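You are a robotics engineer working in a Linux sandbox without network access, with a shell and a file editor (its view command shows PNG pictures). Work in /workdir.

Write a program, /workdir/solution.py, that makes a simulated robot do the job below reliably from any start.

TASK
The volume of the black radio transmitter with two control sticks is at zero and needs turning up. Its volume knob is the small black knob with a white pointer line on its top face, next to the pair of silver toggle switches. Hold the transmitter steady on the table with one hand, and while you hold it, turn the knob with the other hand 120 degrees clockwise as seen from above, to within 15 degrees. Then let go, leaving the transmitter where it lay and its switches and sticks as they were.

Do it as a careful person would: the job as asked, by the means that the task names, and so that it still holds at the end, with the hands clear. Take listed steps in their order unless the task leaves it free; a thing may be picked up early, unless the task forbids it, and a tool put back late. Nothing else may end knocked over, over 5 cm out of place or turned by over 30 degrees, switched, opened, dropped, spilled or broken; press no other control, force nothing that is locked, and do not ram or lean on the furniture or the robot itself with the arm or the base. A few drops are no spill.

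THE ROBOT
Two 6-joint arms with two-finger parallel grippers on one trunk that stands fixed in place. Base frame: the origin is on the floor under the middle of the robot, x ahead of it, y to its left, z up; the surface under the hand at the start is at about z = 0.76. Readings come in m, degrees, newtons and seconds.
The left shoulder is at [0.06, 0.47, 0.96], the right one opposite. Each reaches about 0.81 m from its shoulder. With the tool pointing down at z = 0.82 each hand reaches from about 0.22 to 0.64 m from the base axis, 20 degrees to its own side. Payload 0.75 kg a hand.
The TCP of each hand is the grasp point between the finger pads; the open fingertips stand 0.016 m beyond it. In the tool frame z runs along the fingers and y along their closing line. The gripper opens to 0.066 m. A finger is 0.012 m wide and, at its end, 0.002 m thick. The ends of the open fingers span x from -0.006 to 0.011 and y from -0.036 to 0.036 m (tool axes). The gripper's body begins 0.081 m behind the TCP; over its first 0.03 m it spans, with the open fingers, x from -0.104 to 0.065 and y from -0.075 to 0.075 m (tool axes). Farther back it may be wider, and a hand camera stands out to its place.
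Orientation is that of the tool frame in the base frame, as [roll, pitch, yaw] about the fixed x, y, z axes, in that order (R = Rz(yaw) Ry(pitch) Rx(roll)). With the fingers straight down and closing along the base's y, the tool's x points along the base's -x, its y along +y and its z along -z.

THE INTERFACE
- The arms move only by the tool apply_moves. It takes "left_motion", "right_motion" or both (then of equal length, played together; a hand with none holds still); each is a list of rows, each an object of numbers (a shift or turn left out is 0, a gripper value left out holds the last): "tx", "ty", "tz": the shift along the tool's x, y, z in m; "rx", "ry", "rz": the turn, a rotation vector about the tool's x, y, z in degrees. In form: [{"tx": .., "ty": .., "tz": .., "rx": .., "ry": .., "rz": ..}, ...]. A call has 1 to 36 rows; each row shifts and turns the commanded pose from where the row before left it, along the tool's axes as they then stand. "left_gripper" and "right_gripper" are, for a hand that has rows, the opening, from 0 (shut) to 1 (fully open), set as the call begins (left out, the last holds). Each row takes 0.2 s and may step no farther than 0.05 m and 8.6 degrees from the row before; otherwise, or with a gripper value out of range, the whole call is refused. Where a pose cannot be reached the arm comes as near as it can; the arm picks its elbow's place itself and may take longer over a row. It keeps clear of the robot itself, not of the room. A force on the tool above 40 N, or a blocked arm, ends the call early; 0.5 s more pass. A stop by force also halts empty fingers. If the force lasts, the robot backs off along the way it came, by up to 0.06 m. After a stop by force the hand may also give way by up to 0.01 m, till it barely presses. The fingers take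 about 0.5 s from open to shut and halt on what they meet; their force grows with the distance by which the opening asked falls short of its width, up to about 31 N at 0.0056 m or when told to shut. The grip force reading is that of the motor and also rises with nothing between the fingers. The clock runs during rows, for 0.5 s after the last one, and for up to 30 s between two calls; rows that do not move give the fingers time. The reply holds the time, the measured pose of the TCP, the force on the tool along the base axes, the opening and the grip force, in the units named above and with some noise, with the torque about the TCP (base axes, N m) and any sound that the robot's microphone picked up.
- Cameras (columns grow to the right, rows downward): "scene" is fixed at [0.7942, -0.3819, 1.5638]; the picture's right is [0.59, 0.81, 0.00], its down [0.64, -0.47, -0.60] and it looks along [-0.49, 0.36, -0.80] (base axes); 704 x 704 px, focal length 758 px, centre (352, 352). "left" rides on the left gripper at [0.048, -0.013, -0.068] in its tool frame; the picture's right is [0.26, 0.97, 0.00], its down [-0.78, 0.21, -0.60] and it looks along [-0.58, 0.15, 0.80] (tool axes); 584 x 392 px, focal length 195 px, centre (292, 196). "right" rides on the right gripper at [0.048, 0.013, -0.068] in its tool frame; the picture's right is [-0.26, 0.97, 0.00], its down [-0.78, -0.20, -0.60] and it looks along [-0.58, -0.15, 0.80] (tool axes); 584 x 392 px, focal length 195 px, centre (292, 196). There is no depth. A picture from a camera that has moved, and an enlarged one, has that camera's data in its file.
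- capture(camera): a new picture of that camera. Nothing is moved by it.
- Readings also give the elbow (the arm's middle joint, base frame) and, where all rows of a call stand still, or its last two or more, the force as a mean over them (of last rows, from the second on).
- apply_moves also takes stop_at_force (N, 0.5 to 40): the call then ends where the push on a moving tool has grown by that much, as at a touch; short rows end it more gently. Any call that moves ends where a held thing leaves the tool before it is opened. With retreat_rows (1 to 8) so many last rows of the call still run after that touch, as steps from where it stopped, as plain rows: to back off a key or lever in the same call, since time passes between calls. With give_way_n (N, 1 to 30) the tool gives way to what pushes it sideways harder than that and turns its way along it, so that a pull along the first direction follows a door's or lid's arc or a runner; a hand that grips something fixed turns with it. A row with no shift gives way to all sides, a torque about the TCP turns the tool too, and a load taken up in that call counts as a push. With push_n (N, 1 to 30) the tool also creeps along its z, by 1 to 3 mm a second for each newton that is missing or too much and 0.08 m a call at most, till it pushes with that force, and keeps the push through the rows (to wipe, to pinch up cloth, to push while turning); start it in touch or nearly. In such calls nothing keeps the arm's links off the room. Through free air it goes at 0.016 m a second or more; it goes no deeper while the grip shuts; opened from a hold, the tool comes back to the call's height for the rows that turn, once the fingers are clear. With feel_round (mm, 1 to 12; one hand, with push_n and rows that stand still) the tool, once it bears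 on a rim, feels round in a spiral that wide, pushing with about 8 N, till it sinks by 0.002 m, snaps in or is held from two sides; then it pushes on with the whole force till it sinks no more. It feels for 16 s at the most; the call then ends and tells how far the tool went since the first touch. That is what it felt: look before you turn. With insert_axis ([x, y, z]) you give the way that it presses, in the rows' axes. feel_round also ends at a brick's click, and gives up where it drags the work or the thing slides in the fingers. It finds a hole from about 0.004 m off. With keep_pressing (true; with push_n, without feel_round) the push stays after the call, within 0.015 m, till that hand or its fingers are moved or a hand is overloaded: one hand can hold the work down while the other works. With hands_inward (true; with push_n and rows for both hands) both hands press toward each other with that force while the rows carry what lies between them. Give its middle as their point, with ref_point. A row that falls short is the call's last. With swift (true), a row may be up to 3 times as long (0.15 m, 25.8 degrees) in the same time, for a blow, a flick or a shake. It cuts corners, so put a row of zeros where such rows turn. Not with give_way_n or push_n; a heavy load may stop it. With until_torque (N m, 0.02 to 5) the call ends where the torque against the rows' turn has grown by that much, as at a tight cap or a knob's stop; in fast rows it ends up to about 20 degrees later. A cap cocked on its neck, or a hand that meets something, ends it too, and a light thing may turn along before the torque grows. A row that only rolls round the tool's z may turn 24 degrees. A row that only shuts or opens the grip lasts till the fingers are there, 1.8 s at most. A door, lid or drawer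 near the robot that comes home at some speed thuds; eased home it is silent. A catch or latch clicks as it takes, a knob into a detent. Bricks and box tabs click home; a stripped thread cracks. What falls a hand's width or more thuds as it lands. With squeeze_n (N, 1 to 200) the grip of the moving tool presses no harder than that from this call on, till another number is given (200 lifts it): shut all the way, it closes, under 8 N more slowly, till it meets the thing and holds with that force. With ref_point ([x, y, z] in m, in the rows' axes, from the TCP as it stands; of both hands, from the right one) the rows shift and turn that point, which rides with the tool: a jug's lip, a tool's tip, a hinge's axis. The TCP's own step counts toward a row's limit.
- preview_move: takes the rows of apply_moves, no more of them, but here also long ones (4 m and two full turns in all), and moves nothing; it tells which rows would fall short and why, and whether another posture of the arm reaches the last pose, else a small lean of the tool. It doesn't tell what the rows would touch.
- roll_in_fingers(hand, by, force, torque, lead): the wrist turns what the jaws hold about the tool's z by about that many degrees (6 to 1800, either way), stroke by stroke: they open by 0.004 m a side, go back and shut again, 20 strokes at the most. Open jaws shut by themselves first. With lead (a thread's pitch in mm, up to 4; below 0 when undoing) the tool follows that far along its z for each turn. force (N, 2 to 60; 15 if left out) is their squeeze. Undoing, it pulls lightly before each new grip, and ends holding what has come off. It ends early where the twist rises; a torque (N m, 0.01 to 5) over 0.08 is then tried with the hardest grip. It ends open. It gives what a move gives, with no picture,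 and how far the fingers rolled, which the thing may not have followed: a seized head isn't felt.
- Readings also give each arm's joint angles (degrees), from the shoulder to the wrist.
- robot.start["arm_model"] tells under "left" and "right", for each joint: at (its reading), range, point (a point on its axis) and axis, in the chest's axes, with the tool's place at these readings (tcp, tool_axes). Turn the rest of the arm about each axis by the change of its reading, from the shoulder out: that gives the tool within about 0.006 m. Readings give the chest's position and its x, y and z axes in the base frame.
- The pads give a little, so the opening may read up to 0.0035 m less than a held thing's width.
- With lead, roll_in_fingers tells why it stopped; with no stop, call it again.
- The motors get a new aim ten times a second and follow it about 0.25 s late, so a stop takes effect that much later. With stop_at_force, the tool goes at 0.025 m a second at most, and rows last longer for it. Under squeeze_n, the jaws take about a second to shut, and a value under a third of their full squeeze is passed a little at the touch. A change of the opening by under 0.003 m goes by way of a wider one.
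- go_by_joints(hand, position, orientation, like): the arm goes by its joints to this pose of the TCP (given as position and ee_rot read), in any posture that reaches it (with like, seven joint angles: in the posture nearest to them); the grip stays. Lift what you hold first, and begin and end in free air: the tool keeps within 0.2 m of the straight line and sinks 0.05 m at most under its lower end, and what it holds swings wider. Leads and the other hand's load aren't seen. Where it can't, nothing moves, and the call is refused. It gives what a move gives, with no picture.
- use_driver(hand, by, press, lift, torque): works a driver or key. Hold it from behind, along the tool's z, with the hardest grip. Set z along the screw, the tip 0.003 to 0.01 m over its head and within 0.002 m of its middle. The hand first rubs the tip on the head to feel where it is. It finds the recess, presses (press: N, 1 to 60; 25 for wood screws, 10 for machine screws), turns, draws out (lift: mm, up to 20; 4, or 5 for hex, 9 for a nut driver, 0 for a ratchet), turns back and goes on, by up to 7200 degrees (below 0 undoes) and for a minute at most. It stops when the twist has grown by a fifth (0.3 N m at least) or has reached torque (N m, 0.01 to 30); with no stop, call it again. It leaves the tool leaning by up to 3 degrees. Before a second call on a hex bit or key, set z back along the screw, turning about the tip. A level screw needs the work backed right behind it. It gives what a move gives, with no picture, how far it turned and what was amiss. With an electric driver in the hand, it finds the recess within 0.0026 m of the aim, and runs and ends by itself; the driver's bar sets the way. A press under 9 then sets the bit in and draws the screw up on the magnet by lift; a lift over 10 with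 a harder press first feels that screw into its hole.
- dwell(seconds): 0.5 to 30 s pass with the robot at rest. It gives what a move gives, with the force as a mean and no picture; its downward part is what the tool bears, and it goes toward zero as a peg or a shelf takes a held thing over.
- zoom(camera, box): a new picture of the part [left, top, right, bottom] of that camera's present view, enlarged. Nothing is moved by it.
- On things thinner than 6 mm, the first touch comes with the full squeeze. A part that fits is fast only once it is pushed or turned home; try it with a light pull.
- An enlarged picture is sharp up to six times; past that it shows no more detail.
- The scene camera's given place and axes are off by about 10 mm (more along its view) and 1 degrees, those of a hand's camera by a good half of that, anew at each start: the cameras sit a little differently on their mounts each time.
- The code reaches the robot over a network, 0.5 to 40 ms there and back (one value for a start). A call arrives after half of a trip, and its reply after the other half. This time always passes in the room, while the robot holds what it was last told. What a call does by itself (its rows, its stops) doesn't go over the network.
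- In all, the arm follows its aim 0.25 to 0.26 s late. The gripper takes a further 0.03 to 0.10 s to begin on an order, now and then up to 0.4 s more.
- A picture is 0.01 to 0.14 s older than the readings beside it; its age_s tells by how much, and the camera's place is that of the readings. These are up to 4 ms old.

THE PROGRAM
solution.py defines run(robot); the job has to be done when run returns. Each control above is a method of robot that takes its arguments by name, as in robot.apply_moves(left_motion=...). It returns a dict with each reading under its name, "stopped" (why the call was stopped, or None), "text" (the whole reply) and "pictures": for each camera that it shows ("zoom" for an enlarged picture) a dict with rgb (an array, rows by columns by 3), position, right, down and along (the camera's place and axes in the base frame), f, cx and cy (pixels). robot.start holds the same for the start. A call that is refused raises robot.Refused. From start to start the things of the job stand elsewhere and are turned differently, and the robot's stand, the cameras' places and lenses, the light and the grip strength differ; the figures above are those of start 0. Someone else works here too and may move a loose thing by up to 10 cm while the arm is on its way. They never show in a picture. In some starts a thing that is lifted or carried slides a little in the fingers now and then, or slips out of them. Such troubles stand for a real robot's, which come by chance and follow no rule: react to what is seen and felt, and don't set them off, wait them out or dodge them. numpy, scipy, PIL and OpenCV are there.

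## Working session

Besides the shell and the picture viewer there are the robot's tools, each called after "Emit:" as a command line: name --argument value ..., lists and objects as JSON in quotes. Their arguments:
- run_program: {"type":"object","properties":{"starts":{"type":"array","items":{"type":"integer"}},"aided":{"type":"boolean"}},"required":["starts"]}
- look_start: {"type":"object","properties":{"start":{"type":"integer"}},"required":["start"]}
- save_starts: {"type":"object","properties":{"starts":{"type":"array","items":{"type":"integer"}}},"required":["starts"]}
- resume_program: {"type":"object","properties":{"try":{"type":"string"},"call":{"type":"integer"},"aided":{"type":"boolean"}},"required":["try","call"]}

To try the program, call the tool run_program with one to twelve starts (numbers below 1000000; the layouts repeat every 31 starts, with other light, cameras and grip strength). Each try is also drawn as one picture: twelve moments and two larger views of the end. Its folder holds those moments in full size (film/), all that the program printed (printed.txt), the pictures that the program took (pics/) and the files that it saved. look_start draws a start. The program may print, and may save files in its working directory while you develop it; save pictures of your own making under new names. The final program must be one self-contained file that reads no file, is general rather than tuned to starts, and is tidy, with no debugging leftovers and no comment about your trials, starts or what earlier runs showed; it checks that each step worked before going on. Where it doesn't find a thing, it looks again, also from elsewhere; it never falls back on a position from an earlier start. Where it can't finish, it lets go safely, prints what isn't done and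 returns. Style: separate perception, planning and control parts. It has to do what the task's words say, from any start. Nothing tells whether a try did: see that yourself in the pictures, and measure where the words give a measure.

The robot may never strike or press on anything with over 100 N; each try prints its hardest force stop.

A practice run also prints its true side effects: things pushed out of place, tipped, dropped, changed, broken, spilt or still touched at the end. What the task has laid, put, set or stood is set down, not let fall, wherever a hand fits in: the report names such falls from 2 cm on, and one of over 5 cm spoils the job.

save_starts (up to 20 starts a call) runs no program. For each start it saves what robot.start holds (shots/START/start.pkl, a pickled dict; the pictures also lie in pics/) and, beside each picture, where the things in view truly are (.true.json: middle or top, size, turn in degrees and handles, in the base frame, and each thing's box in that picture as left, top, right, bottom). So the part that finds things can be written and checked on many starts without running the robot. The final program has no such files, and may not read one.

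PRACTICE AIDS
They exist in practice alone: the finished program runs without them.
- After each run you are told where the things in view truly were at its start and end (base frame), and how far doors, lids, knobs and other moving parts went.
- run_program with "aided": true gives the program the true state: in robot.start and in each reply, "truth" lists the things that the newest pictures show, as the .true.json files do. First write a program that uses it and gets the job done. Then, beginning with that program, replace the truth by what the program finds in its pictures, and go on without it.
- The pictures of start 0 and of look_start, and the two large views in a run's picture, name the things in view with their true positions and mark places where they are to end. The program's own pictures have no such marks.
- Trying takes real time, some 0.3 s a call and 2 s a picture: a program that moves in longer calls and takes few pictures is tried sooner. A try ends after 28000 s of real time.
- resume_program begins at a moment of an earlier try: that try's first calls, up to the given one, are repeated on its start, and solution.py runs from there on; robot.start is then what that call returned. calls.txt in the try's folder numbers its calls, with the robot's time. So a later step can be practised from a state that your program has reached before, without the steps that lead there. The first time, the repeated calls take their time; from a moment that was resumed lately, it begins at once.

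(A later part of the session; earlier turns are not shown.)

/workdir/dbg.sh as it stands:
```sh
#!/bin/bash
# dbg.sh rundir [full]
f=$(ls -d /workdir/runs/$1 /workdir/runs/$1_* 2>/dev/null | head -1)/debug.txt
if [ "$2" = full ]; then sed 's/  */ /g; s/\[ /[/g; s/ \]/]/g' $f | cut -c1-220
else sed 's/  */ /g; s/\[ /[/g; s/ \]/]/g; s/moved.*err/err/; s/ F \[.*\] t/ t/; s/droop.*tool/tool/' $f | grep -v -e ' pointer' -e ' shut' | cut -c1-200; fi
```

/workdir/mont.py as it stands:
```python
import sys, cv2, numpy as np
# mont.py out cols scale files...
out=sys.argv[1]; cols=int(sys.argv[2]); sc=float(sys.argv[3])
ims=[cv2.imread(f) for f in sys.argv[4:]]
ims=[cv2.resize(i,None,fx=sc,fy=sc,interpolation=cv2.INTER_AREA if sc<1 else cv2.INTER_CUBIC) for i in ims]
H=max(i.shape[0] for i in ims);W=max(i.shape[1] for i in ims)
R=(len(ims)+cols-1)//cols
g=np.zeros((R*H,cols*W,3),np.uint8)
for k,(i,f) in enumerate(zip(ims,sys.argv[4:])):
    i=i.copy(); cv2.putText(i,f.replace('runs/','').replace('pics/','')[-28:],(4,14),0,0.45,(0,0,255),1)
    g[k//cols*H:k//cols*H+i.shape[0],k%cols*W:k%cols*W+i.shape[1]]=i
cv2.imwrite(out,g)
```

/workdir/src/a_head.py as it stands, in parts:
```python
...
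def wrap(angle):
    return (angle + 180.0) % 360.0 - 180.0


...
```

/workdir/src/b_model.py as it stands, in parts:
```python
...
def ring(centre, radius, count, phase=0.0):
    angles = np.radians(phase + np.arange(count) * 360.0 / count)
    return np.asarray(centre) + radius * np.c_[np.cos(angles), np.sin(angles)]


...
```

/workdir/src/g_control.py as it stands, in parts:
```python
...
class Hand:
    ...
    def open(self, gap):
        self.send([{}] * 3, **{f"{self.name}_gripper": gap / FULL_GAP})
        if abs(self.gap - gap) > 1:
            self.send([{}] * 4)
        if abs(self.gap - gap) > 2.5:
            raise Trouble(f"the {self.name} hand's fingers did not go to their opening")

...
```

Emit:
run_program --starts '[6,9,14,15,26,27]'

```text
start 6: the program ran to its end; ended at 120 s after 86 calls; force stops 0; side effects: none; picture: runs/018_start6/film.png
truly, at the start (base frame, m): radio transmitter middle [0.549, 0.001, 0.786], turned 80.0 degrees; transmitter volume knob middle [0.465, -0.029, 0.815], turned to 0.0 degrees (shut 0.0, open 240.0); transmitter arm switch middle [0.456, -0.042, 0.82], turned to -22.0 degrees (shut -22.0, open 22.0); transmitter mode switch middle [0.47, -0.051, 0.82], turned to -22.0 degrees (shut -22.0, open 22.0); transmitter backlight switch middle [0.49, 0.07, 0.82], turned to -22.0 degrees (shut -22.0, open 22.0); throttle stick middle [0.523, -0.054, 0.828], turned to -25.0 degrees (shut -25.0, open 25.0); yaw gimbal middle [0.514, -0.052, 0.811], turned to 0.0 degrees (shut 0.0, open 25.0); pitch stick middle [0.534, 0.064, 0.83], turned to 0.0 degrees (shut 0.0, open 25.0); roll gimbal middle [0.534, 0.064, 0.811], turned to -0.0 degrees (shut 0.0, open 25.0); transmitter calibrate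 button middle [0.568, -0.025, 0.816], slid to -0.0 (shut 0.0, open 0.001); transmitter beeper button middle [0.57, -0.012, 0.816], slid to -0.0 (shut 0.0, open 0.001); transmitter bind button middle [0.573, 0.002, 0.816], slid to -0.0 (shut 0.0, open 0.001); transmitter power button middle [0.575, 0.015, 0.816], slid to -0.0 (shut 0.0, open 0.001); blue battery plug middle [0.588, -0.284, 0.764], turned -6.0 degrees
truly, at the end (base frame, m): radio transmitter middle [0.549, 0.0, 0.786], turned 80.0 degrees; transmitter volume knob middle [0.466, -0.031, 0.815], turned to 119.6 degrees (shut 0.0, open 240.0); throttle stick middle [0.523, -0.055, 0.828], turned to -25.0 degrees (shut -25.0, open 25.0); pitch stick middle [0.534, 0.063, 0.83], turned to -0.0 degrees (shut 0.0, open 25.0); transmitter backlight switch middle [0.49, 0.069, 0.82], turned to -22.0 degrees (shut -22.0, open 22.0); transmitter mode switch middle [0.471, -0.053, 0.82], turned to -22.0 degrees (shut -22.0, open 22.0); blue battery plug middle [0.588, -0.284, 0.764], turned -6.0 degrees; yaw gimbal middle [0.514, -0.054, 0.811], turned to 0.0 degrees (shut 0.0, open 25.0); transmitter arm switch middle [0.456, -0.044, 0.82], turned to -22.0 degrees (shut -22.0, open 22.0); roll gimbal middle [0.534, 0.063, 0.811], turned to 0.0 degrees (shut 0.0, open 25.0); blue flight battery middle [0.625, -0.34, 0.777], turned -96.0 degrees; transmitter calibrate button middle [0.568, -0.026, 0.816], slid to -0.0 (shut 0.0, open 0.001); blue battery minus lead middle [0.588, -0.383, 0.764]; transmitter beeper button middle [0.571, -0.013, 0.816], slid to -0.0 (shut 0.0, open 0.001); blue battery plus lead middle [0.585, -0.389, 0.764]; transmitter power button middle [0.575, 0.015, 0.816], slid to -0.0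 (shut 0.0, open 0.001)
truly, parts that move: transmitter volume knob turns from 0 (shut) to 240 (open) degrees: 0 at the start, 0 to 119.6 on the way, 119.6 at the end; transmitter arm switch turns from -22 (shut) to 22 (open) degrees: -22 at the start, -22 to -22 on the way, -22 at the end; transmitter mode switch turns from -22 (shut) to 22 (open) degrees: -22 at the start, -22 to -22 on the way, -22 at the end; transmitter backlight switch turns from -22 (shut) to 22 (open) degrees: -22 at the start, -22 to -22 on the way, -22 at the end; throttle stick turns from -25 (shut) to 25 (open) degrees: -25 at the start, -25 to -25 on the way, -25 at the end; yaw gimbal turns from 0 (shut) to 25 (open) degrees: 0 at the start, 0 to 0 on the way, 0 at the end; pitch stick turns from 0 (shut) to 25 (open) degrees: 0 at the start, 0 to 0 on the way, -0 at the end; roll gimbal turns from 0 (shut) to 25 (open) degrees: -0 at the start, -0 to -0 on the way, 0 at the end
Done: the knob is turned 120 degrees clockwise and the hands are clear.

start 9: the program ran to its end; ended at 126 s after 87 calls; force stops 0; side effects: none; picture: runs/018_start9/film.png
truly, at the start (base frame, m): radio transmitter middle [0.451, 0.179, 0.786], turned 148.0 degrees; transmitter volume knob middle [0.448, 0.091, 0.815], turned to 0.0 degrees (shut 0.0, open 240.0); transmitter arm switch middle [0.456, 0.077, 0.82], turned to -22.0 degrees (shut -22.0, open 22.0); transmitter backlight switch middle [0.365, 0.151, 0.82], turned to -22.0 degrees (shut -22.0, open 22.0); transmitter mode switch middle [0.47, 0.087, 0.82], turned to -22.0 degrees (shut -22.0, open 22.0); pitch stick middle [0.387, 0.19, 0.83], turned to 0.0 degrees (shut 0.0, open 25.0); roll gimbal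 middle [0.387, 0.19, 0.811], turned to -0.0 degrees (shut 0.0, open 25.0); throttle stick middle [0.492, 0.135, 0.828], turned to -25.0 degrees (shut -25.0, open 25.0); yaw gimbal middle [0.487, 0.127, 0.811], turned to 0.0 degrees (shut 0.0, open 25.0); transmitter power button middle [0.448, 0.209, 0.816], slid to -0.0 (shut 0.0, open 0.001); transmitter bind button middle [0.459, 0.202, 0.816], slid to -0.0 (shut 0.0, open 0.001); transmitter beeper button middle [0.471, 0.195, 0.816], slid to -0.0 (shut 0.0, open 0.001); transmitter calibrate button middle [0.483, 0.187, 0.816], slid to -0.0 (shut 0.0, open 0.001)
truly, at the end (base frame, m): radio transmitter middle [0.451, 0.178, 0.786], turned 147.0 degrees; transmitter volume knob middle [0.446, 0.09, 0.815], turned to 117.8 degrees (shut 0.0, open 240.0); transmitter arm switch middle [0.454, 0.075, 0.82], turned to -22.0 degrees (shut -22.0, open 22.0); transmitter mode switch middle [0.469, 0.086, 0.82], turned to -22.0 degrees (shut -22.0, open 22.0); throttle stick middle [0.491, 0.133, 0.828], turned to -25.0 degrees (shut -25.0, open 25.0); yaw gimbal middle [0.486, 0.125, 0.811], turned to 0.0 degrees (shut 0.0, open 25.0); transmitter power button middle [0.447, 0.208, 0.816], slid to -0.0 (shut 0.0, open 0.001); pitch stick middle [0.386, 0.189, 0.83], turned to 0.0 degrees (shut 0.0, open 25.0); transmitter backlight switch middle [0.364, 0.15, 0.82], turned to -22.0 degrees (shut -22.0, open 22.0); transmitter bind button middle [0.459, 0.201, 0.816], slid to -0.0 (shut 0.0, open 0.001); transmitter beeper button middle [0.471, 0.193, 0.816], slid to -0.0 (shut 0.0, open 0.001); roll gimbal middle [0.386, 0.189, 0.811], turned to 0.0 degrees (shut 0.0, open 25.0); transmitter calibrate button middle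 [0.482, 0.186, 0.816], slid to -0.0 (shut 0.0, open 0.001); monitor power button middle [0.484, 0.73, 0.785], slid to -0.0 (shut 0.0, open 0.001)
truly, parts that move: transmitter volume knob turns from 0 (shut) to 240 (open) degrees: 0 at the start, 0 to 117.8 on the way, 117.8 at the end; transmitter arm switch turns from -22 (shut) to 22 (open) degrees: -22 at the start, -22 to -22 on the way, -22 at the end; transmitter backlight switch turns from -22 (shut) to 22 (open) degrees: -22 at the start, -22 to -22 on the way, -22 at the end; transmitter mode switch turns from -22 (shut) to 22 (open) degrees: -22 at the start, -22 to -22 on the way, -22 at the end; pitch stick turns from 0 (shut) to 25 (open) degrees: 0 at the start, 0 to 0 on the way, 0 at the end; roll gimbal turns from 0 (shut) to 25 (open) degrees: -0 at the start, -0 to 0.1 on the way, 0 at the end; throttle stick turns from -25 (shut) to 25 (open) degrees: -25 at the start, -25 to -25 on the way, -25 at the end; yaw gimbal turns from 0 (shut) to 25 (open) degrees: 0 at the start, 0 to 0 on the way, 0 at the end
Done: the knob is turned 117 degrees clockwise and the hands are clear.

start 14: the program ran to its end; ended at 210 s after 148 calls; force stops 0; side effects: none; picture: runs/018_start14/film.png
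truly, at the start (base frame, m): radio transmitter middle [0.478, 0.054, 0.786], turned 152.0 degrees; transmitter volume knob middle [0.481, -0.035, 0.815], turned to 0.0 degrees (shut 0.0, open 240.0); transmitter backlight switch middle [0.393, 0.019, 0.82], turned to -22.0 degrees (shut -22.0, open 22.0); transmitter arm switch middle [0.49, -0.048, 0.82], turned to -22.0 degrees (shut -22.0, open 22.0); pitch stick middle [0.413, 0.06, 0.83], turned to 0.0 degrees (shut 0.0, open 25.0); transmitter mode switch middle [0.503, -0.037, 0.82], turned to -22.0 degrees (shut -22.0, open 22.0); roll gimbal middle [0.413, 0.06, 0.811], turned to -0.0 degrees (shut 0.0, open 25.0); throttle stick middle [0.522, 0.012, 0.828], turned to -25.0 degrees (shut -25.0, open 25.0); yaw gimbal middle [0.517, 0.004, 0.811], turned to 0.0 degrees (shut 0.0, open 25.0); transmitter power button middle [0.472, 0.083, 0.816], slid to -0.0 (shut 0.0, open 0.001); transmitter bind button middle [0.484, 0.077, 0.816], slid to -0.0 (shut 0.0, open 0.001); transmitter beeper button middle [0.496, 0.071, 0.816], slid to -0.0 (shut 0.0, open 0.001); transmitter calibrate button middle [0.508, 0.064, 0.816], slid to -0.0 (shut 0.0, open 0.001)
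truly, at the end (base frame, m): radio transmitter middle [0.477, 0.05, 0.786], turned 149.0 degrees; transmitter volume knob middle [0.476, -0.039, 0.815], turned to 122.0 degrees (shut 0.0, open 240.0); transmitter arm switch middle [0.484, -0.053, 0.82], turned to -22.0 degrees (shut -22.0, open 22.0); transmitter mode switch middle [0.498, -0.042, 0.82], turned to -22.0 degrees (shut -22.0, open 22.0); throttle stick middle [0.519, 0.006, 0.828], turned to -25.0 degrees (shut -25.0, open 25.0); yaw gimbal middle [0.514, -0.002, 0.811], turned to 0.0 degrees (shut 0.0, open 25.0); transmitter backlight switch middle [0.391, 0.019, 0.82], turned to -22.0 degrees (shut -22.0, open 22.0); transmitter power button middle [0.473, 0.08, 0.816], slid to -0.0 (shut 0.0, open 0.001); pitch stick middle [0.413, 0.059, 0.83], turned to 0.0 degrees (shut 0.0, open 25.0); transmitter bind button middle [0.485, 0.073, 0.816], slid to -0.0 (shut 0.0, open 0.001); front right motor middle [0.737, 0.427, 0.97], turned to -0.0 degrees (shut 0.0, open 360.0); transmitter beeper button middle [0.497, 0.066, 0.816], slid to -0.0 (shut 0.0, open 0.001); roll gimbal middle [0.413, 0.059, 0.811], turned to 0.0 degrees (shut 0.0, open 25.0); transmitter calibrate button middle [0.508, 0.059, 0.816], slid to -0.0 (shut 0.0, open 0.001); blue battery plug middle [0.538, -0.384, 0.764], turned -6.0 degrees; blue flight battery middle [0.575, -0.44, 0.777], turned -96.0 degrees
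truly, parts that move: transmitter volume knob turns from 0 (shut) to 240 (open) degrees: 0 at the start, 0 to 122 on the way, 122 at the end; transmitter backlight switch turns from -22 (shut) to 22 (open) degrees: -22 at the start, -22 to -22 on the way, -22 at the end; transmitter arm switch turns from -22 (shut) to 22 (open) degrees: -22 at the start, -22 to -22 on the way, -22 at the end; pitch stick turns from 0 (shut) to 25 (open) degrees: 0 at the start, 0 to 0 on the way, 0 at the end; transmitter mode switch turns from -22 (shut) to 22 (open) degrees: -22 at the start, -22 to -22 on the way, -22 at the end; roll gimbal turns from 0 (shut) to 25 (open) degrees: -0 at the start, -0 to -0 on the way, 0 at the end; throttle stick turns from -25 (shut) to 25 (open) degrees: -25 at the start, -25 to -25 on the way, -25 at the end; yaw gimbal turns from 0 (shut) to 25 (open) degrees: 0 at the start, 0 to 0 on the way, 0 at the end
Breaking off: the turning hand does not line up with the knob.
Done: the knob is turned 122 degrees clockwise and the hands are clear.

start 15: the program ran to its end; ended at 110 s after 75 calls; force stops 0; side effects: none; picture: runs/018_start15/film.png
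truly, at the start (base frame, m): radio transmitter middle [0.438, 0.207, 0.786], turned 73.0 degrees; transmitter volume knob middle [0.351, 0.188, 0.815], turned to 0.0 degrees (shut 0.0, open 240.0); transmitter backlight switch middle [0.388, 0.284, 0.82], turned to -22.0 degrees (shut -22.0, open 22.0); pitch stick middle [0.431, 0.272, 0.83], turned to 0.0 degrees (shut 0.0, open 25.0); transmitter mode switch middle [0.353, 0.165, 0.82], turned to -22.0 degrees (shut -22.0, open 22.0); transmitter arm switch middle [0.34, 0.176, 0.82], turned to -22.0 degrees (shut -22.0, open 22.0); throttle stick middle [0.405, 0.156, 0.828], turned to -25.0 degrees (shut -25.0, open 25.0); yaw gimbal middle [0.396, 0.159, 0.811], turned to 0.0 degrees (shut 0.0, open 25.0); roll gimbal middle [0.431, 0.272, 0.811], turned to -0.0 degrees (shut 0.0, open 25.0); transmitter power button middle [0.466, 0.219, 0.816], slid to -0.0 (shut 0.0, open 0.001); transmitter bind button middle [0.461, 0.205, 0.816], slid to -0.0 (shut 0.0, open 0.001); transmitter calibrate button middle [0.453, 0.179, 0.816], slid to -0.0 (shut 0.0, open 0.001); transmitter beeper button middle [0.457, 0.192, 0.816], slid to -0.0 (shut 0.0, open 0.001)
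truly, at the end (base frame, m): radio transmitter middle [0.437, 0.206, 0.786], turned 71.0 degrees; transmitter volume knob middle [0.35, 0.189, 0.815], turned to 119.9 degrees (shut 0.0, open 240.0); throttle stick middle [0.403, 0.156, 0.828], turned to -25.0 degrees (shut -25.0, open 25.0); pitch stick middle [0.432, 0.272, 0.83], turned to -0.0 degrees (shut 0.0, open 25.0); transmitter backlight switch middle [0.389, 0.284, 0.82], turned to -22.0 degrees (shut -22.0, open 22.0); yaw gimbal middle [0.395, 0.159, 0.811], turned to -0.0 degrees (shut 0.0, open 25.0); roll gimbal middle [0.432, 0.272, 0.811], turned to -0.0 degrees (shut 0.0, open 25.0); transmitter mode switch middle [0.352, 0.167, 0.82], turned to -22.0 degrees (shut -22.0, open 22.0); transmitter calibrate button middle [0.452, 0.178, 0.816], slid to -0.0 (shut 0.0, open 0.001); transmitter arm switch middle [0.339, 0.178, 0.82], turned to -22.0 degrees (shut -22.0, open 22.0); transmitter beeper button middle [0.457, 0.191, 0.816], slid to -0.0 (shut 0.0, open 0.001); transmitter bind button middle [0.461, 0.204, 0.816], slid to -0.0 (shut 0.0, open 0.001); transmitter power button middle [0.465, 0.217, 0.816], slid to -0.0 (shut 0.0, open 0.001); blue battery plug middle [0.687, 0.073, 0.764], turned 39.0 degrees; blue flight battery middle [0.753, 0.06, 0.777], turned -51.0 degrees; blue battery minus lead middle [0.757, 0.004, 0.764]
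truly, parts that move: transmitter volume knob turns from 0 (shut) to 240 (open) degrees: 0 at the start, 0 to 119.9 on the way, 119.9 at the end; transmitter backlight switch turns from -22 (shut) to 22 (open) degrees: -22 at the start, -22 to -22 on the way, -22 at the end; pitch stick turns from 0 (shut) to 25 (open) degrees: 0 at the start, 0 to 0 on the way, -0 at the end; transmitter mode switch turns from -22 (shut) to 22 (open) degrees: -22 at the start, -22 to -22 on the way, -22 at the end; transmitter arm switch turns from -22 (shut) to 22 (open) degrees: -22 at the start, -22 to -22 on the way, -22 at the end; throttle stick turns from -25 (shut) to 25 (open) degrees: -25 at the start, -25 to -25 on the way, -25 at the end; yaw gimbal turns from 0 (shut) to 25 (open) degrees: 0 at the start, 0 to 0 on the way, -0 at the end; roll gimbal turns from 0 (shut) to 25 (open) degrees: -0 at the start, -0 to -0 on the way, -0 at the end
Done: the knob is turned 120 degrees clockwise and the hands are clear.

start 26: the program ran to its end; ended at 114 s after 71 calls; force stops 0; side effects: none; picture: runs/018_start26/film.png
truly, at the start (base frame, m): radio transmitter middle [0.467, 0.215, 0.786], turned 69.0 degrees; transmitter volume knob middle [0.38, 0.202, 0.815], turned to 0.0 degrees (shut 0.0, open 240.0); blue battery plug middle [0.538, -0.434, 0.764], turned -6.0 degrees; blue battery plus lead middle [0.535, -0.539, 0.764]; blue battery minus lead middle [0.538, -0.533, 0.764]; blue flight battery middle [0.575, -0.49, 0.777], turned -96.0 degrees; green battery plug middle [0.635, -0.452, 0.764], turned 2.0 degrees; pitch stick middle [0.466, 0.28, 0.83], turned to 0.0 degrees (shut 0.0, open 25.0); roll gimbal middle [0.466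, 0.28, 0.811], turned to -0.0 degrees (shut 0.0, open 25.0); green battery plus lead middle [0.648, -0.556, 0.764]; green battery minus lead middle [0.65, -0.55, 0.764]; green flight battery middle [0.68, -0.502, 0.777], turned -88.0 degrees; transmitter power button middle [0.496, 0.224, 0.816], slid to -0.0 (shut 0.0, open 0.001); front right motor middle [0.737, 0.377, 0.97], turned to -0.0 degrees (shut 0.0, open 360.0); transmitter bind button middle [0.491, 0.211, 0.816], slid to -0.0 (shut 0.0, open 0.001); transmitter beeper button middle [0.486, 0.198, 0.816], slid to -0.0 (shut 0.0, open 0.001)
truly, at the end (base frame, m): radio transmitter middle [0.464, 0.214, 0.786], turned 65.0 degrees; transmitter volume knob middle [0.376, 0.207, 0.815], turned to 119.1 degrees (shut 0.0, open 240.0); pitch stick middle [0.467, 0.28, 0.83], turned to -0.0 degrees (shut 0.0, open 25.0); roll gimbal middle [0.467, 0.28, 0.811], turned to -0.0 degrees (shut 0.0, open 25.0); transmitter arm switch middle [0.363, 0.198, 0.82], turned to -22.0 degrees (shut -22.0, open 22.0); transmitter mode switch middle [0.375, 0.185, 0.82], turned to -22.0 degrees (shut -22.0, open 22.0); throttle stick middle [0.425, 0.169, 0.828], turned to -25.0 degrees (shut -25.0, open 25.0); transmitter power button middle [0.493, 0.222, 0.816], slid to -0.0 (shut 0.0, open 0.001); transmitter bind button middle [0.487, 0.209, 0.816], slid to -0.0 (shut 0.0, open 0.001); transmitter beeper button middle [0.482, 0.197, 0.816], slid to -0.0 (shut 0.0, open 0.001); yaw gimbal middle [0.416, 0.173, 0.811], turned to -0.0 degrees (shut 0.0, open 25.0); transmitter calibrate button middle [0.476, 0.184, 0.816], slid to -0.0 (shut 0.0, open 0.001); front right motor middle [0.737, 0.377, 0.97], turned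 to -0.0 degrees (shut 0.0, open 360.0); blue battery plug middle [0.538, -0.434, 0.764], turned -6.0 degrees; blue flight battery middle [0.575, -0.49, 0.777], turned -96.0 degrees; green battery plug middle [0.635, -0.452, 0.764], turned 2.0 degrees
truly, parts that move: transmitter volume knob turns from 0 (shut) to 240 (open) degrees: 0 at the start, 0 to 119.1 on the way, 119.1 at the end; pitch stick turns from 0 (shut) to 25 (open) degrees: 0 at the start, 0 to 0 on the way, -0 at the end; roll gimbal turns from 0 (shut) to 25 (open) degrees: -0 at the start, -0 to -0 on the way, -0 at the end; transmitter power button slides from 0 (shut) to 1 (open) mm: -0 at the start, -0 to -0 on the way, -0 at the end; front right motor turns from 0 (shut) to 360 (open) degrees: -0 at the start, -0 to -0 on the way, -0 at the end; transmitter bind button slides from 0 (shut) to 1 (open) mm: -0 at the start, -0 to -0 on the way, -0 at the end; transmitter beeper button slides from 0 (shut) to 1 (open) mm: -0 at the start, -0 to -0 on the way, -0 at the end; throttle stick turns from -25 (shut) to 25 (open) degrees: -25 at the start, -25 to -25 on the way, -25 at the end
Done: the knob is turned 120 degrees clockwise and the hands are clear.

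start 27: the program ran to its end; ended at 111 s after 77 calls; force stops 0; side effects: none; picture: runs/018_start27/film.png
truly, at the start (base frame, m): radio transmitter middle [0.586, -0.028, 0.786], turned 92.0 degrees; transmitter volume knob middle [0.511, -0.075, 0.815], turned to 0.0 degrees (shut 0.0, open 240.0); transmitter arm switch middle [0.504, -0.09, 0.82], turned to -22.0 degrees (shut -22.0, open 22.0); video receiver middle [0.61, 0.706, 0.77], turned -66.0 degrees; first goggles side strap middle [0.616, 0.624, 0.778]; first receiver stub antenna middle [0.617, 0.768, 0.772], turned to -0.0 degrees (shut 0.0, open 90.0); throttle stick middle [0.572, -0.087, 0.828], turned to -25.0 degrees (shut -25.0, open 25.0); yaw gimbal middle [0.563, -0.087, 0.811], turned to 0.0 degrees (shut 0.0, open 25.0); front left motor middle [0.737, 0.737, 0.97], turned to -0.0 degrees (shut 0.0, open 360.0); goggles head pad middle [0.603, 0.54, 0.763], turned -80.0 degrees; goggles top strap middle [0.653, 0.551, 0.801]; second receiver stub antenna middle [0.663, 0.671, 0.772], turned to -0.0 degrees (shut 0.0, open 90.0); pitch stick middle [0.559, 0.031, 0.83], turned to 0.0 degrees (shut 0.0, open 25.0); transmitter calibrate button middle [0.611, -0.05, 0.816], slid to -0.0 (shut 0.0, open 0.001); roll gimbal middle [0.559, 0.031, 0.811], turned to -0.0 degrees (shut 0.0, open 25.0); first receiver paddle antenna middle [0.686, 0.811, 0.787], turned to 13.7 degrees (shut 14.0, open 90.0)
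truly, at the end (base frame, m): radio transmitter middle [0.586, -0.027, 0.786], turned 94.0 degrees; transmitter volume knob middle [0.512, -0.076, 0.815], turned to 121.0 degrees (shut 0.0, open 240.0); front right motor middle [0.737, 0.277, 0.97], turned to -0.0 degrees (shut 0.0, open 360.0); pitch stick middle [0.557, 0.031, 0.83], turned to -0.0 degrees (shut 0.0, open 25.0); roll gimbal middle [0.557, 0.031, 0.811], turned to 0.0 degrees (shut 0.0, open 25.0); transmitter arm switch middle [0.506, -0.091, 0.82], turned to -22.0 degrees (shut -22.0, open 22.0); throttle stick middle [0.574, -0.086, 0.828], turned to -25.0 degrees (shut -25.0, open 25.0); yaw gimbal middle [0.565, -0.087, 0.811], turned to 0.0 degrees (shut 0.0, open 25.0); transmitter power button middle [0.608, -0.006, 0.816], slid to -0.0 (shut 0.0, open 0.001); transmitter bind button middle [0.609, -0.02, 0.816], slid to -0.0 (shut 0.0, open 0.001); transmitter calibrate button middle [0.611, -0.048, 0.816], slid to -0.0 (shut 0.0, open 0.001); transmitter beeper button middle [0.61, -0.034, 0.816], slid to -0.0 (shut 0.0, open 0.001); camera power button middle [0.731, 0.473, 0.906], slid to -0.0 (shut 0.0, open 0.001); blue battery plug middle [0.538, -0.534, 0.764], turned -6.0 degrees; second goggles side strap middle [0.648, 0.461, 0.777]; action camera middle [0.731, 0.507, 0.901], turned -90.0 degrees
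truly, parts that move: transmitter volume knob turns from 0 (shut) to 240 (open) degrees: 0 at the start, 0 to 121 on the way, 121 at the end; transmitter arm switch turns from -22 (shut) to 22 (open) degrees: -22 at the start, -22 to -22 on the way, -22 at the end; first receiver stub antenna turns from 0 (shut) to 90 (open) degrees: -0 at the start, -0 to -0 on the way, -0 at the end; throttle stick turns from -25 (shut) to 25 (open) degrees: -25 at the start, -25 to -25 on the way, -25 at the end; yaw gimbal turns from 0 (shut) to 25 (open) degrees: 0 at the start, 0 to 0 on the way, 0 at the end; front left motor turns from 0 (shut) to 360 (open) degrees: -0 at the start, -0 to -0 on the way, -0 at the end; second receiver stub antenna turns from 0 (shut) to 90 (open) degrees: -0 at the start, -0 to -0 on the way, -0 at the end; pitch stick turns from 0 (shut) to 25 (open) degrees: 0 at the start, 0 to 0 on the way, -0 at the end
Done: the knob is turned 121 degrees clockwise and the hands are clear.
```

```bash
cd /workdir; ./dbg.sh 018_start14 | grep -v ' fit ' | head -90
```

```text
1 fingers 101 108 0.14
2 fingers 74 108 0.18
5 left face [494.58 55.86 810.51] 155.8 change [5.58 -12.14 -0.99] tool [143.94 -206.71 205.31]
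6 fingers 106 108 0.15
8 right face [465.61 56.87 806.99] 154.9 change [-8.39 15.87 -4.51] tool [-82.64 217.43 205.86]
9 PLAN right lean 11.999999999999988 -24.89505016900601 [45.48 53.35 49.85 0.08 64.79 110.59] hold [88.36 -62.93 -25.] 0.0 29.0 [41.21 39.8 84.49 0.05 55.69 119.63]
10 left err [-0.08 -0.44 1.08] t 23.7
13 left face [487.92 51.88 810.83] 154.9 change [-6.66 -3.98 0.32] tool [98.18 -61.89 124.01]
14 left err [0.46 -0.03 1.65] t 28.7
16 left face [482.41 52.27 811.17] 153.9 change [-5.51 0.39 0.34] tool [83.9 -63.62 46.3]
17 left err [0.74 -0.14 0.08] t 31.1
19 left face [477.81 51.45 811.47] 152.0 change [-4.59 -0.81 0.29] tool [85.98 -63.09 9.78]
20 left err [0.11 -0.22 0.1] t 33.4
22 left err [1.78 -0.73 3.73] t 37.8
23 held? 3.7259282373072438 25.6 [2.7, -1.7, 2.7] [2. -0.97 0.04]
24 right err [0.17 -1.41 -1.38] t 42.5
26 right face [473.47 55.28 809.17] 154.4 change [7.85 -1.59 2.18] tool [-48.46 88.27 118.56]
27 right err [-0.49 -0.3 -1.23] t 47.6
29 right face [472.59 55.82 809.96] 155.0 change [-0.88 0.54 0.79] tool [-42.38 85.73 38.34]
31 POINTER 90.07217774147686 0.0
32 line up [0.26 1.17 -2.04]
33 right err [0.27 -0.1 1.44] t 49.6
35 right face [472.67 55.65 809.91] 155.1 change [0.08 -0.18 -0.06] tool [-43.56 82.19 30.12]
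37 POINTER 90.54084926742466 -0.4686715259477978
38 line up [-0.12 -0.11 1.5]
39 right err [-0.75 -0.24 -0.17] t 51.8
41 right face [472.8 55.29 810.04] 155.1 change [0.13 -0.36 0.13] tool [-43.35 80.62 18.54]
43 line up [inf inf inf]
44 right err [-0.2 0.51 -0.09] t 53.4
46 right face [472.89 55.49 809.99] 155.0 change [0.08 0.21 -0.05] tool [-43.91 80.16 18.8]
48 line up [inf inf inf]
49 right err [-0.02 -0.2 0.66] t 55.1
51 right face [472.79 55.44 809.93] 155.1 change [-0.1 -0.06 -0.06] tool [-44.27 80.49 19.56]
53 line up [inf inf inf]
54 right err [0.37 0.14 1.14] t 57.0
56 right face [472.82 55.41 809.69] 155.1 change [0.03 -0.03 -0.24] tool [-44.42 80.07 20.22]
58 line up [inf inf inf]
59 right err [0.39 0.17 -0.48] t 58.8
61 right face [472.94 55.42 810.1] 155.0 change [0.12 0.01 0.42] tool [-44.49 80.05 17.94]
63 line up [inf inf inf]
64 right err [1.08 1.07 2.07] t 60.6
65 right err [-1.2 -0.28 -0.91] t 61.9
66 right err [0.75 1.46 2.21] t 63.3
67 right err [-0.46 0.06 -1.31] t 64.6
69 right face [473. 55.38 810.1] 155.0 change [0.06 -0.04 -0.01] tool [-43.71 80.48 17.54]
71 line up [inf inf inf]
72 right err [-1.08 -0.57 -0.82] t 66.4
73 right err [0.53 0.95 3.01] t 67.7
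74 right err [0.94 1.27 2.7] t 69.0
75 right err [0.3 0.73 -0.06] t 70.4
76 TROUBLE the turning hand does not line up with the knob
77 right err [0.01 -0.08 -0.01] t 71.7
78 right err [0.41 -0.91 -3.27] t 74.6
79 right err [-0.13 -0.44 -4.54] t 76.5
80 right err [0.78 0.15 5.24] t 79.5
81 left err [0.01 -0.01 0.08] t 80.8
82 left err [0.3 0.06 0.58] t 84.8
83 left err [0.25 0.25 1.39] t 86.8
84 left err [0.04 1.02 3.63] t 90.9
87 left face [495.51 54.15 810.69] 154.7 change [0.51 -1.85 -0.81] tool [150.06 -205.48 210.48]
89 right face [467.16 54.49 806.46] 153.8 change [2.16 1.49 -5.04] tool [-84.55 216.1 214.5]
90 PLAN right lean 7.999999999999981 -17.02163187543468 [45.36 57.49 41.29 0.07 73.2 103.56] hold [88.36 -62.93 -25.] 0.0 29.0 [41.07 40.29 83.56 0.05 56.13 118.43]
91 left err [-0.22 0.3 0.66] t 111.1
94 left face [489.19 51.12 811.04] 154.4 change [-6.32 -3.03 0.35] tool [97.57 -62. 123.2]
95 left err [-0.97 0.26 -1.77] t 115.6
97 left face [482.49 49.87 811.26] 152.3 change [-6.7 -1.25 0.22] tool [86.16 -63.75 43.01]
98 left err [-0.74 -0.04 0.21] t 117.9
100 left face [478.47 49.42 811.55] 150.7 change [-4.02 -0.45 0.29] tool [87.46 -62.35 9.92]
101 left err [-0.63 0.78 0.14] t 120.3
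103 left err [1.05 -0.76 3.88] t 124.7
104 held? 3.875268188910468 26.0 [-8.2, 6.1, 0.2] [0.59 -0.15 0.21]
105 right err [-1.6 -1.4 -1.18] t 128.6
107 right face [473.56 54.31 809.] 153.7 change [6.4 -0.18 2.54] tool [-43.97 101.8 119.12]
108 right err [-0.92 -0.8 -1.6] t 133.2
110 right face [473.99 54.1 809.91] 154.1 change [0.43 -0.21 0.91] tool [-42.13 83.47 38.2]
112 POINTER 90.00376364899489 0.06841409248197294
113 line up [1.55 1.54 -2.53]
114 right err [0.01 -0.63 -2.6] t 135.2
116 right face [473.65 53.92 810.05] 154.3 change [-0.34 -0.18 0.14] tool [-44.61 80.79 26.09]
118 POINTER 89.11779748824222 0.9543802532346461
119 line up [-0.37 0.31 -2.74]
120 right err [-0.66 -0.29 -1.9] t 137.0
122 right face [474.04 53.79 809.79] 154.3 change [0.4 -0.13 -0.26] tool [-43.78 79.77 17.29]
124 line up [inf inf inf]
125 right err [0.13 -0.48 -2.04] t 138.8
126 right err [-0.18 0.52 -0.46] t 140.1
128 right face [473.95 53.85 809.8] 154.2 change [-0.1 0.05 0.01] tool [-44.51 78.72 18.45]
130 line up [inf inf inf]
131 right err [-0.23 -0.18 -1.85] t 142.0
132 right err [-0.24 -0.09 -1.41] t 143.4
```

```bash
cd /workdir; for s in 9 15 26 27; do ./dbg.sh 018_start$s full | grep -e 'held?' -e PLAN | head -8; done
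```

```text
9 PLAN left lean 3.99999999999995 -17.012601087236284 [44.34 43.32 67.76 -0.02 64.96 -21.2] hold [83.61 60.93 12.46] 54.99999999999999 0.0 [71.82 57.69 58.37 -62.3 24.79 3.58]
22 held? 6.960553630802906 0.0 [0.4, 1.6, 0.3] [0.78 1.8 0.66]
24 held? 18.58870465270138 0.0 [1.1, 2.0, 5.6] [-0.14 7.32 -4.75]
70 held? 19.390263673440586 0.0 [0.3, 1.7, 5.5] [0.46 6.95 -3.95]
89 held? 19.578230067160575 0.0 [0.4, 0.6, 6.1] [0.56 6.96 -3.76]
107 held? 19.47312761708588 0.0 [0.4, 1.3, 5.3] [0.57 6.89 -3.87]
118 held? 19.47312761708588 0.0 [0.5, 0.2, 4.9] [0.57 6.89 -3.87]
10 PLAN left lean 0.0 -17.000000000000004 [43.52 22.92 104.9 -0.05 52.19 -94.63] hold [-97.81 -48.47 -6.17] 54.99999999999999 0.0 [49.06 59.36 59.03 66.87 23.08 99.47]
22 held? 6.614166097051452 0.1 [3.5, 3.4, -0.7] [3.73 0.95 0.79]
24 held? 18.32652474165343 0.1 [-1.7, -4.1, 6.3] [9.82 3.67 -4.88]
57 held? 18.41215400030478 0.1 [-1.2, -3.9, 6.8] [9.88 3.81 -4.8]
68 held? 18.14958114797355 0.1 [-0.5, -3.5, 7.0] [10.31 3.47 -5.06]
79 held? 18.150381858924447 0.1 [0.3, -2.3, 7.4] [10.6 3.28 -5.06]
90 held? 18.230653932401083 0.1 [-0.8, -2.2, 7.3] [10.54 3.39 -4.98]
10 PLAN left lean 0.0 -17.000000000000004 [40.33 23.69 103.45 -0.06 52.85 -106.78] hold [-96.79 -50.33 -4.97] 49.999999999999986 0.0 [48.96 60.31 53.74 47.37 26.73 127.38]
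22 held? 6.31679056773919 0.0 [-8.5, -7.5, 3.1] [3.54 -1.32 -0.81]
24 held? 18.29255717930505 0.0 [3.3, 0.7, 6.0] [8.59 2.15 -6.52]
51 held? 18.401023811018604 0.0 [3.5, 3.3, 5.3] [8.35 2.01 -6.41]
62 held? 18.301740001072744 0.0 [2.8, 1.1, 5.8] [8.76 1.56 -6.51]
73 held? 18.306786657014527 0.0 [2.3, -0.1, 5.8] [9.09 1.31 -6.51]
84 held? 18.366297764215574 0.0 [2.1, 0.9, 5.2] [9.08 1.2 -6.45]
8 PLAN right lean 7.999999999999981 -16.76846923228217 [42.11 55.46 45.5 -3.69 71.85 161.03] hold [86.39 -30.6 7.46] 35.0 0.0 [36.17 57.32 50.8 0.8 36.9 70.58]
20 held? 6.377181822823218 0.0 [4.1, -2.7, 1.4] [1.56 -1.06 -0.63]
22 held? 18.401927998454084 0.0 [-4.1, 2.7, 6.8] [6.19 -5.69 -6.22]
61 held? 18.435711306204894 0.0 [0.4, 1.3, 5.7] [5.96 -5.59 -6.19]
72 held? 18.417797743982874 0.0 [0.8, -0.3, 5.5] [6. -5.43 -6.21]
83 held? 18.41359797330665 0.0 [0.6, -0.9, 5.0] [5.69 -5.51 -6.21]
100 held? 18.526770746388593 0.0 [-0.3, -0.6, 5.9] [5.49 -5.39 -6.1]
```

```bash
cd /workdir; ./dbg.sh 018_start14 full | grep -e pointer -e POINTER -e PLAN | head -50; ls runs/018_start14 | head -40; ls runs/018_start14/pics | head -30
```

```text
9 PLAN right lean 11.999999999999988 -24.89505016900601 [45.48 53.35 49.85 0.08 64.79 110.59] hold [88.36 -62.93 -25.] 0.0 29.0 [41.21 39.8 84.49 0.05 55.69 119.63]
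30 pointer [0.97 4.18 0.17 2.26 1.44]
31 POINTER 90.07217774147686 0.0
36 pointer [1.02 4.11 0.11 2.2 1.3]
37 POINTER 90.54084926742466 -0.4686715259477978
42 pointer [2. 4.77 -0.33 2.84 1.11]
47 pointer [2.03 4.76 -0.34 2.72 1.13]
52 pointer [1.92 4.77 -0.32 2.71 1.12]
57 pointer [1.91 4.6 -0.28 2.64 1.16]
62 pointer [1.93 4.65 -0.32 2.71 1.12]
70 pointer [1.98 4.74 -0.34 2.8 1.12]
90 PLAN right lean 7.999999999999981 -17.02163187543468 [45.36 57.49 41.29 0.07 73.2 103.56] hold [88.36 -62.93 -25.] 0.0 29.0 [41.07 40.29 83.56 0.05 56.13 118.43]
111 pointer [1.02 4.08 0.12 2.24 1.44]
112 POINTER 90.00376364899489 0.06841409248197294
117 pointer [1.02 4.01 0.08 2.28 1.21]
118 POINTER 89.11779748824222 0.9543802532346461
123 pointer [2. 4.76 -0.35 2.79 1.14]
129 pointer [1.99 4.61 -0.44 2.64 1.17]
135 pointer [2.06 4.73 -0.35 2.82 1.17]
140 pointer [2.57 4.71 -0.66 2.67 1.18]
146 pointer [1.89 4.68 -0.42 2.57 1.11]
153 pointer [0.98 4.16 0.11 2.32 1.16]
154 POINTER 91.07098712518966 -0.9988093837127963
158 pointer [0.94 3.97 0.15 2.18 1.09]
159 POINTER 89.45276980182977 0.6194079396470897
165 pointer [1.02 3.99 0.08 2.12 1.33]
166 POINTER 59.32265397577076 30.7495237657061
169 pointer [0.95 3.95 0.2 1.93 1.12]
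170 POINTER 58.97492475551438 31.097252985962484
176 pointer [0.93 4.01 0.21 2. 1.13]
177 POINTER 58.017785291845826 32.05439244963104
183 pointer [0.96 4.08 -0.26 -2.01 1.33]
184 POINTER 25.748130957228504 64.32404678424837
187 pointer [0.89 4.11 -0.25 -1.94 1.1]
188 POINTER 25.71157651092264 64.36060123055422
193 pointer [0.93 4.06 -0.22 -1.99 1.09]
194 POINTER 26.211267201478815 63.860910539998045
200 pointer [0.98 4.06 -0.29 -1.91 1.31]
201 POINTER -4.478824219496341 94.55100196097322
204 pointer [0.91 4.03 -0.15 -1.75 1.02]
205 POINTER -4.139423930174717 94.21160167165158
211 pointer [0.93 4.13 -0.2 -1.81 1.27]
212 POINTER -31.610214547471735 121.68239228894859
216 pointer [0.99 4.04 -0.12 -1.78 1.48]
217 POINTER -31.922940168132794 121.99511790960966
calls.txt
d001_fingers.jpg
d002_fingers.jpg
d003_fit.jpg
d004_fit.jpg
d006_fingers.jpg
d007_fit.jpg
d011_fit.jpg
d012_fit.jpg
d015_fit.jpg
d018_fit.jpg
d025_fit.jpg
d028_fit.jpg
d030_pointer.jpg
d034_fit.jpg
d036_pointer.jpg
d040_fit.jpg
d042_pointer.jpg
d045_fit.jpg
d047_pointer.jpg
d050_fit.jpg
d052_pointer.jpg
d055_fit.jpg
d057_pointer.jpg
d060_fit.jpg
d062_pointer.jpg
d068_fit.jpg
d070_pointer.jpg
d085_fit.jpg
d086_fit.jpg
d088_fit.jpg
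d092_fit.jpg
d093_fit.jpg
d096_fit.jpg
d099_fit.jpg
d106_fit.jpg
d109_fit.jpg
d111_pointer.jpg
d115_fit.jpg
d117_pointer.jpg
000_left.json
000_left.png
000_right.json
000_right.png
000_scene.json
000_scene.png
002_zoom.json
002_zoom.png
004_zoom.json
004_zoom.png
005_scene.json
005_scene.png
009_left.json
009_left.png
010_zoom.json
010_zoom.png
011_zoom.json
011_zoom.png
012_right.json
012_right.png
013_zoom.json
013_zoom.png
018_zoom.json
018_zoom.png
019_zoom.json
019_zoom.png
022_zoom.json
022_zoom.png
024_zoom.json
024_zoom.png
```

```bash
cd /workdir; R=runs/018_start14; python mont.py /tmp/m1.png 4 2.0 $R/d036_pointer.jpg $R/d042_pointer.jpg $R/d140_pointer.jpg $R/d153_pointer.jpg; python -c "
import cv2
im=cv2.imread('$R/d040_fit.jpg'); print(im.shape); cv2.imwrite('/tmp/m2.png',im)"
```

```text
(784, 1168, 3)
```

View /tmp/m1.png

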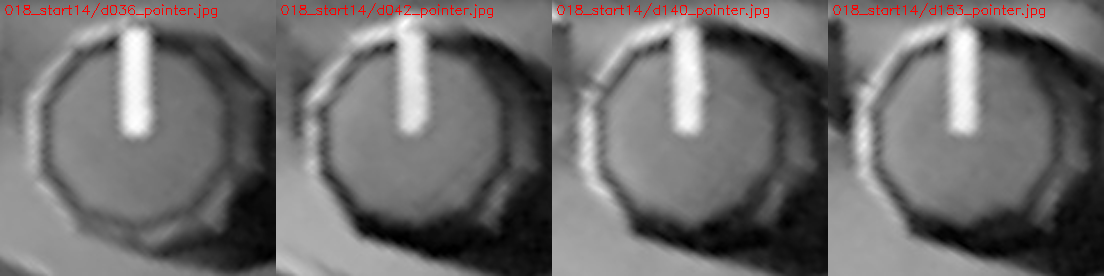

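View /tmp/m2.png

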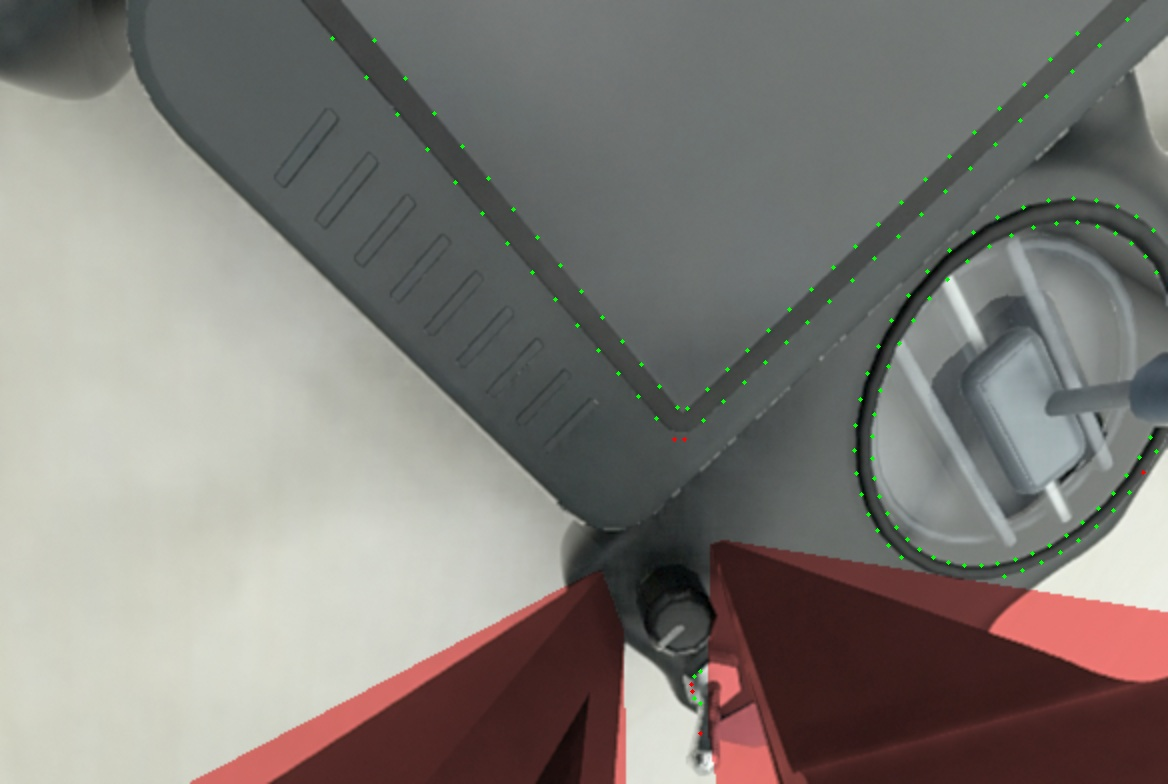

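```bash
cd /workdir; cat > t_ptr.py <<'E'
import glob,re,os,sys
exec(''.join(open(f'src/{f}.py').read() for f in('a_head','b_model')))
def ridge(sample):
    outward=ring((0,0),1,360); aside=outward[:,::-1]*(-1,1)
    across,along=np.arange(-2.4,2.41,0.1),np.arange(0.7,3.5,0.2)
    pts=outward[:,None,None]*along[:,None]+aside[:,None,None]*across[:,None,None]
    shade=sample(pts)
    r=-ndimage.gaussian_filter1d(shade,4,axis=1,order=2)*16
    r=r[:,abs(across)<0.85]
    m=r.mean(axis=2)
    h,a=np.unravel_index(m.argmax(),m.shape)
    other=m[abs(wrap(np.arange(360)-h))>50].max()
    return h,(a-8)/10,m[h,a],r[h,a].min(),other
out=[]
for d in sorted(glob.glob('runs/01[3-9]_*')+glob.glob('runs/02*')):
    L=open(d+'/debug.txt').read().split('\n') if os.path.exists(d+'/debug.txt') else []
    for i,l in enumerate(L):
        w=l.split()
        if len(w)>1 and w[1]=='pointer':
            f=f'{d}/d{int(w[0]):03d}_pointer.jpg'
            if not os.path.exists(f): continue
            v=[float(x) for x in re.findall(r'-?\d+\.\d*',l)]
            im=cv2.imread(f,0)[::-1].astype(np.float32)
            st=np.arange(-5.5,5.5,.08); on=np.hypot(*np.meshgrid(st,st))<4.95
            dk,br=np.percentile(im[on],(40,98)); im*=v[4]/(br-dk)
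            def sample(p):
                q=np.float32((p+5.5)/.08); return cv2.remap(im,q.reshape(len(q),-1,2),None,cv2.INTER_LINEAR).reshape(p.shape[:-1])
            ref=float(L[i+1].split()[2]) if 'POINTER' in L[i+1] else np.nan
            r=ridge(sample); out.append((wrap(r[0]-ref),)+r)
            if not abs(out[-1][0])<2.5: print(f,np.round(out[-1],2))
o=np.array(out); print(len(o)); print(np.nanpercentile(o,[0,5,50,95,100],axis=0).round(2), np.nanstd(o[:,0]))
E
python t_ptr.py
```

```text
runs/017_start16/d047_pointer.jpg [    nan 9.0e+01 0.0e+00 7.3e-01 6.8e-01 6.0e-02]
runs/017_start16/d052_pointer.jpg [    nan 9.1e+01 0.0e+00 7.2e-01 6.8e-01 5.0e-02]
runs/017_start16/d068_pointer.jpg [    nan 6.2e+01 0.0e+00 7.1e-01 6.7e-01 4.0e-02]
runs/017_start16/d073_pointer.jpg [    nan 6.0e+01 1.0e-01 7.4e-01 6.7e-01 5.0e-02]
runs/017_start16/d078_pointer.jpg [    nan 6.2e+01 0.0e+00 7.8e-01 7.4e-01 4.0e-02]
runs/017_start16/d083_pointer.jpg [    nan 5.9e+01 1.0e-01 7.4e-01 6.9e-01 5.0e-02]
runs/017_start16/d099_pointer.jpg [  nan 30.    0.1   0.77  0.72  0.07]
runs/017_start16/d115_pointer.jpg [     nan 3.59e+02 1.00e-01 8.20e-01 7.70e-01 4.00e-02]
runs/017_start16/d120_pointer.jpg [     nan 3.59e+02 1.00e-01 7.60e-01 6.80e-01 7.00e-02]
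runs/018_start14/d042_pointer.jpg [    nan 9.2e+01 0.0e+00 3.9e-01 3.5e-01 5.0e-02]
runs/018_start14/d047_pointer.jpg [    nan 8.9e+01 2.0e-01 3.9e-01 3.6e-01 4.0e-02]
runs/018_start14/d052_pointer.jpg [    nan 8.8e+01 2.0e-01 4.1e-01 3.8e-01 4.0e-02]
runs/018_start14/d057_pointer.jpg [    nan 8.9e+01 2.0e-01 4.2e-01 3.9e-01 4.0e-02]
runs/018_start14/d062_pointer.jpg [    nan 8.8e+01 2.0e-01 3.9e-01 3.4e-01 4.0e-02]
runs/018_start14/d070_pointer.jpg [    nan 9.1e+01 1.0e-01 3.9e-01 3.6e-01 5.0e-02]
runs/018_start14/d123_pointer.jpg [    nan 9.1e+01 1.0e-01 4.2e-01 4.0e-01 4.0e-02]
runs/018_start14/d129_pointer.jpg [    nan 9.0e+01 1.0e-01 4.4e-01 4.1e-01 3.0e-02]
runs/018_start14/d135_pointer.jpg [    nan 8.9e+01 2.0e-01 4.3e-01 4.0e-01 4.0e-02]
runs/018_start14/d140_pointer.jpg [    nan 9.0e+01 1.0e-01 4.2e-01 3.9e-01 4.0e-02]
runs/018_start14/d146_pointer.jpg [    nan 9.2e+01 0.0e+00 4.2e-01 3.8e-01 6.0e-02]
runs/018_start27/d065_pointer.jpg [-2.76e+00  5.50e+01  3.00e-01  6.10e-01  5.60e-01  5.00e-02]
runs/018_start6/d054_pointer.jpg [    nan 9.2e+01 3.0e-01 3.3e-01 3.2e-01 4.0e-02]
runs/018_start6/d059_pointer.jpg [    nan 9.1e+01 4.0e-01 3.3e-01 3.1e-01 3.0e-02]
runs/018_start6/d064_pointer.jpg [    nan 9.2e+01 4.0e-01 3.2e-01 3.1e-01 4.0e-02]
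runs/018_start6/d069_pointer.jpg [    nan 9.1e+01 4.0e-01 3.3e-01 3.2e-01 4.0e-02]
runs/018_start9/d093_pointer.jpg [-3.52 25.    0.3   0.46  0.42  0.05]
169
[[-3.52e+00  0.00e+00 -3.00e-01  2.80e-01  2.50e-01  2.00e-02]
 [-1.53e+00  2.00e+00 -1.00e-01  3.30e-01  2.90e-01  3.00e-02]
 [ 2.00e-02  8.90e+01  1.00e-01  5.30e-01  4.90e-01  4.00e-02]
 [ 1.51e+00  3.33e+02  3.00e-01  7.50e-01  6.90e-01  6.00e-02]
 [ 2.33e+00  3.59e+02  4.00e-01  8.30e-01  7.90e-01  7.00e-02]] 1.0177741936205842
```

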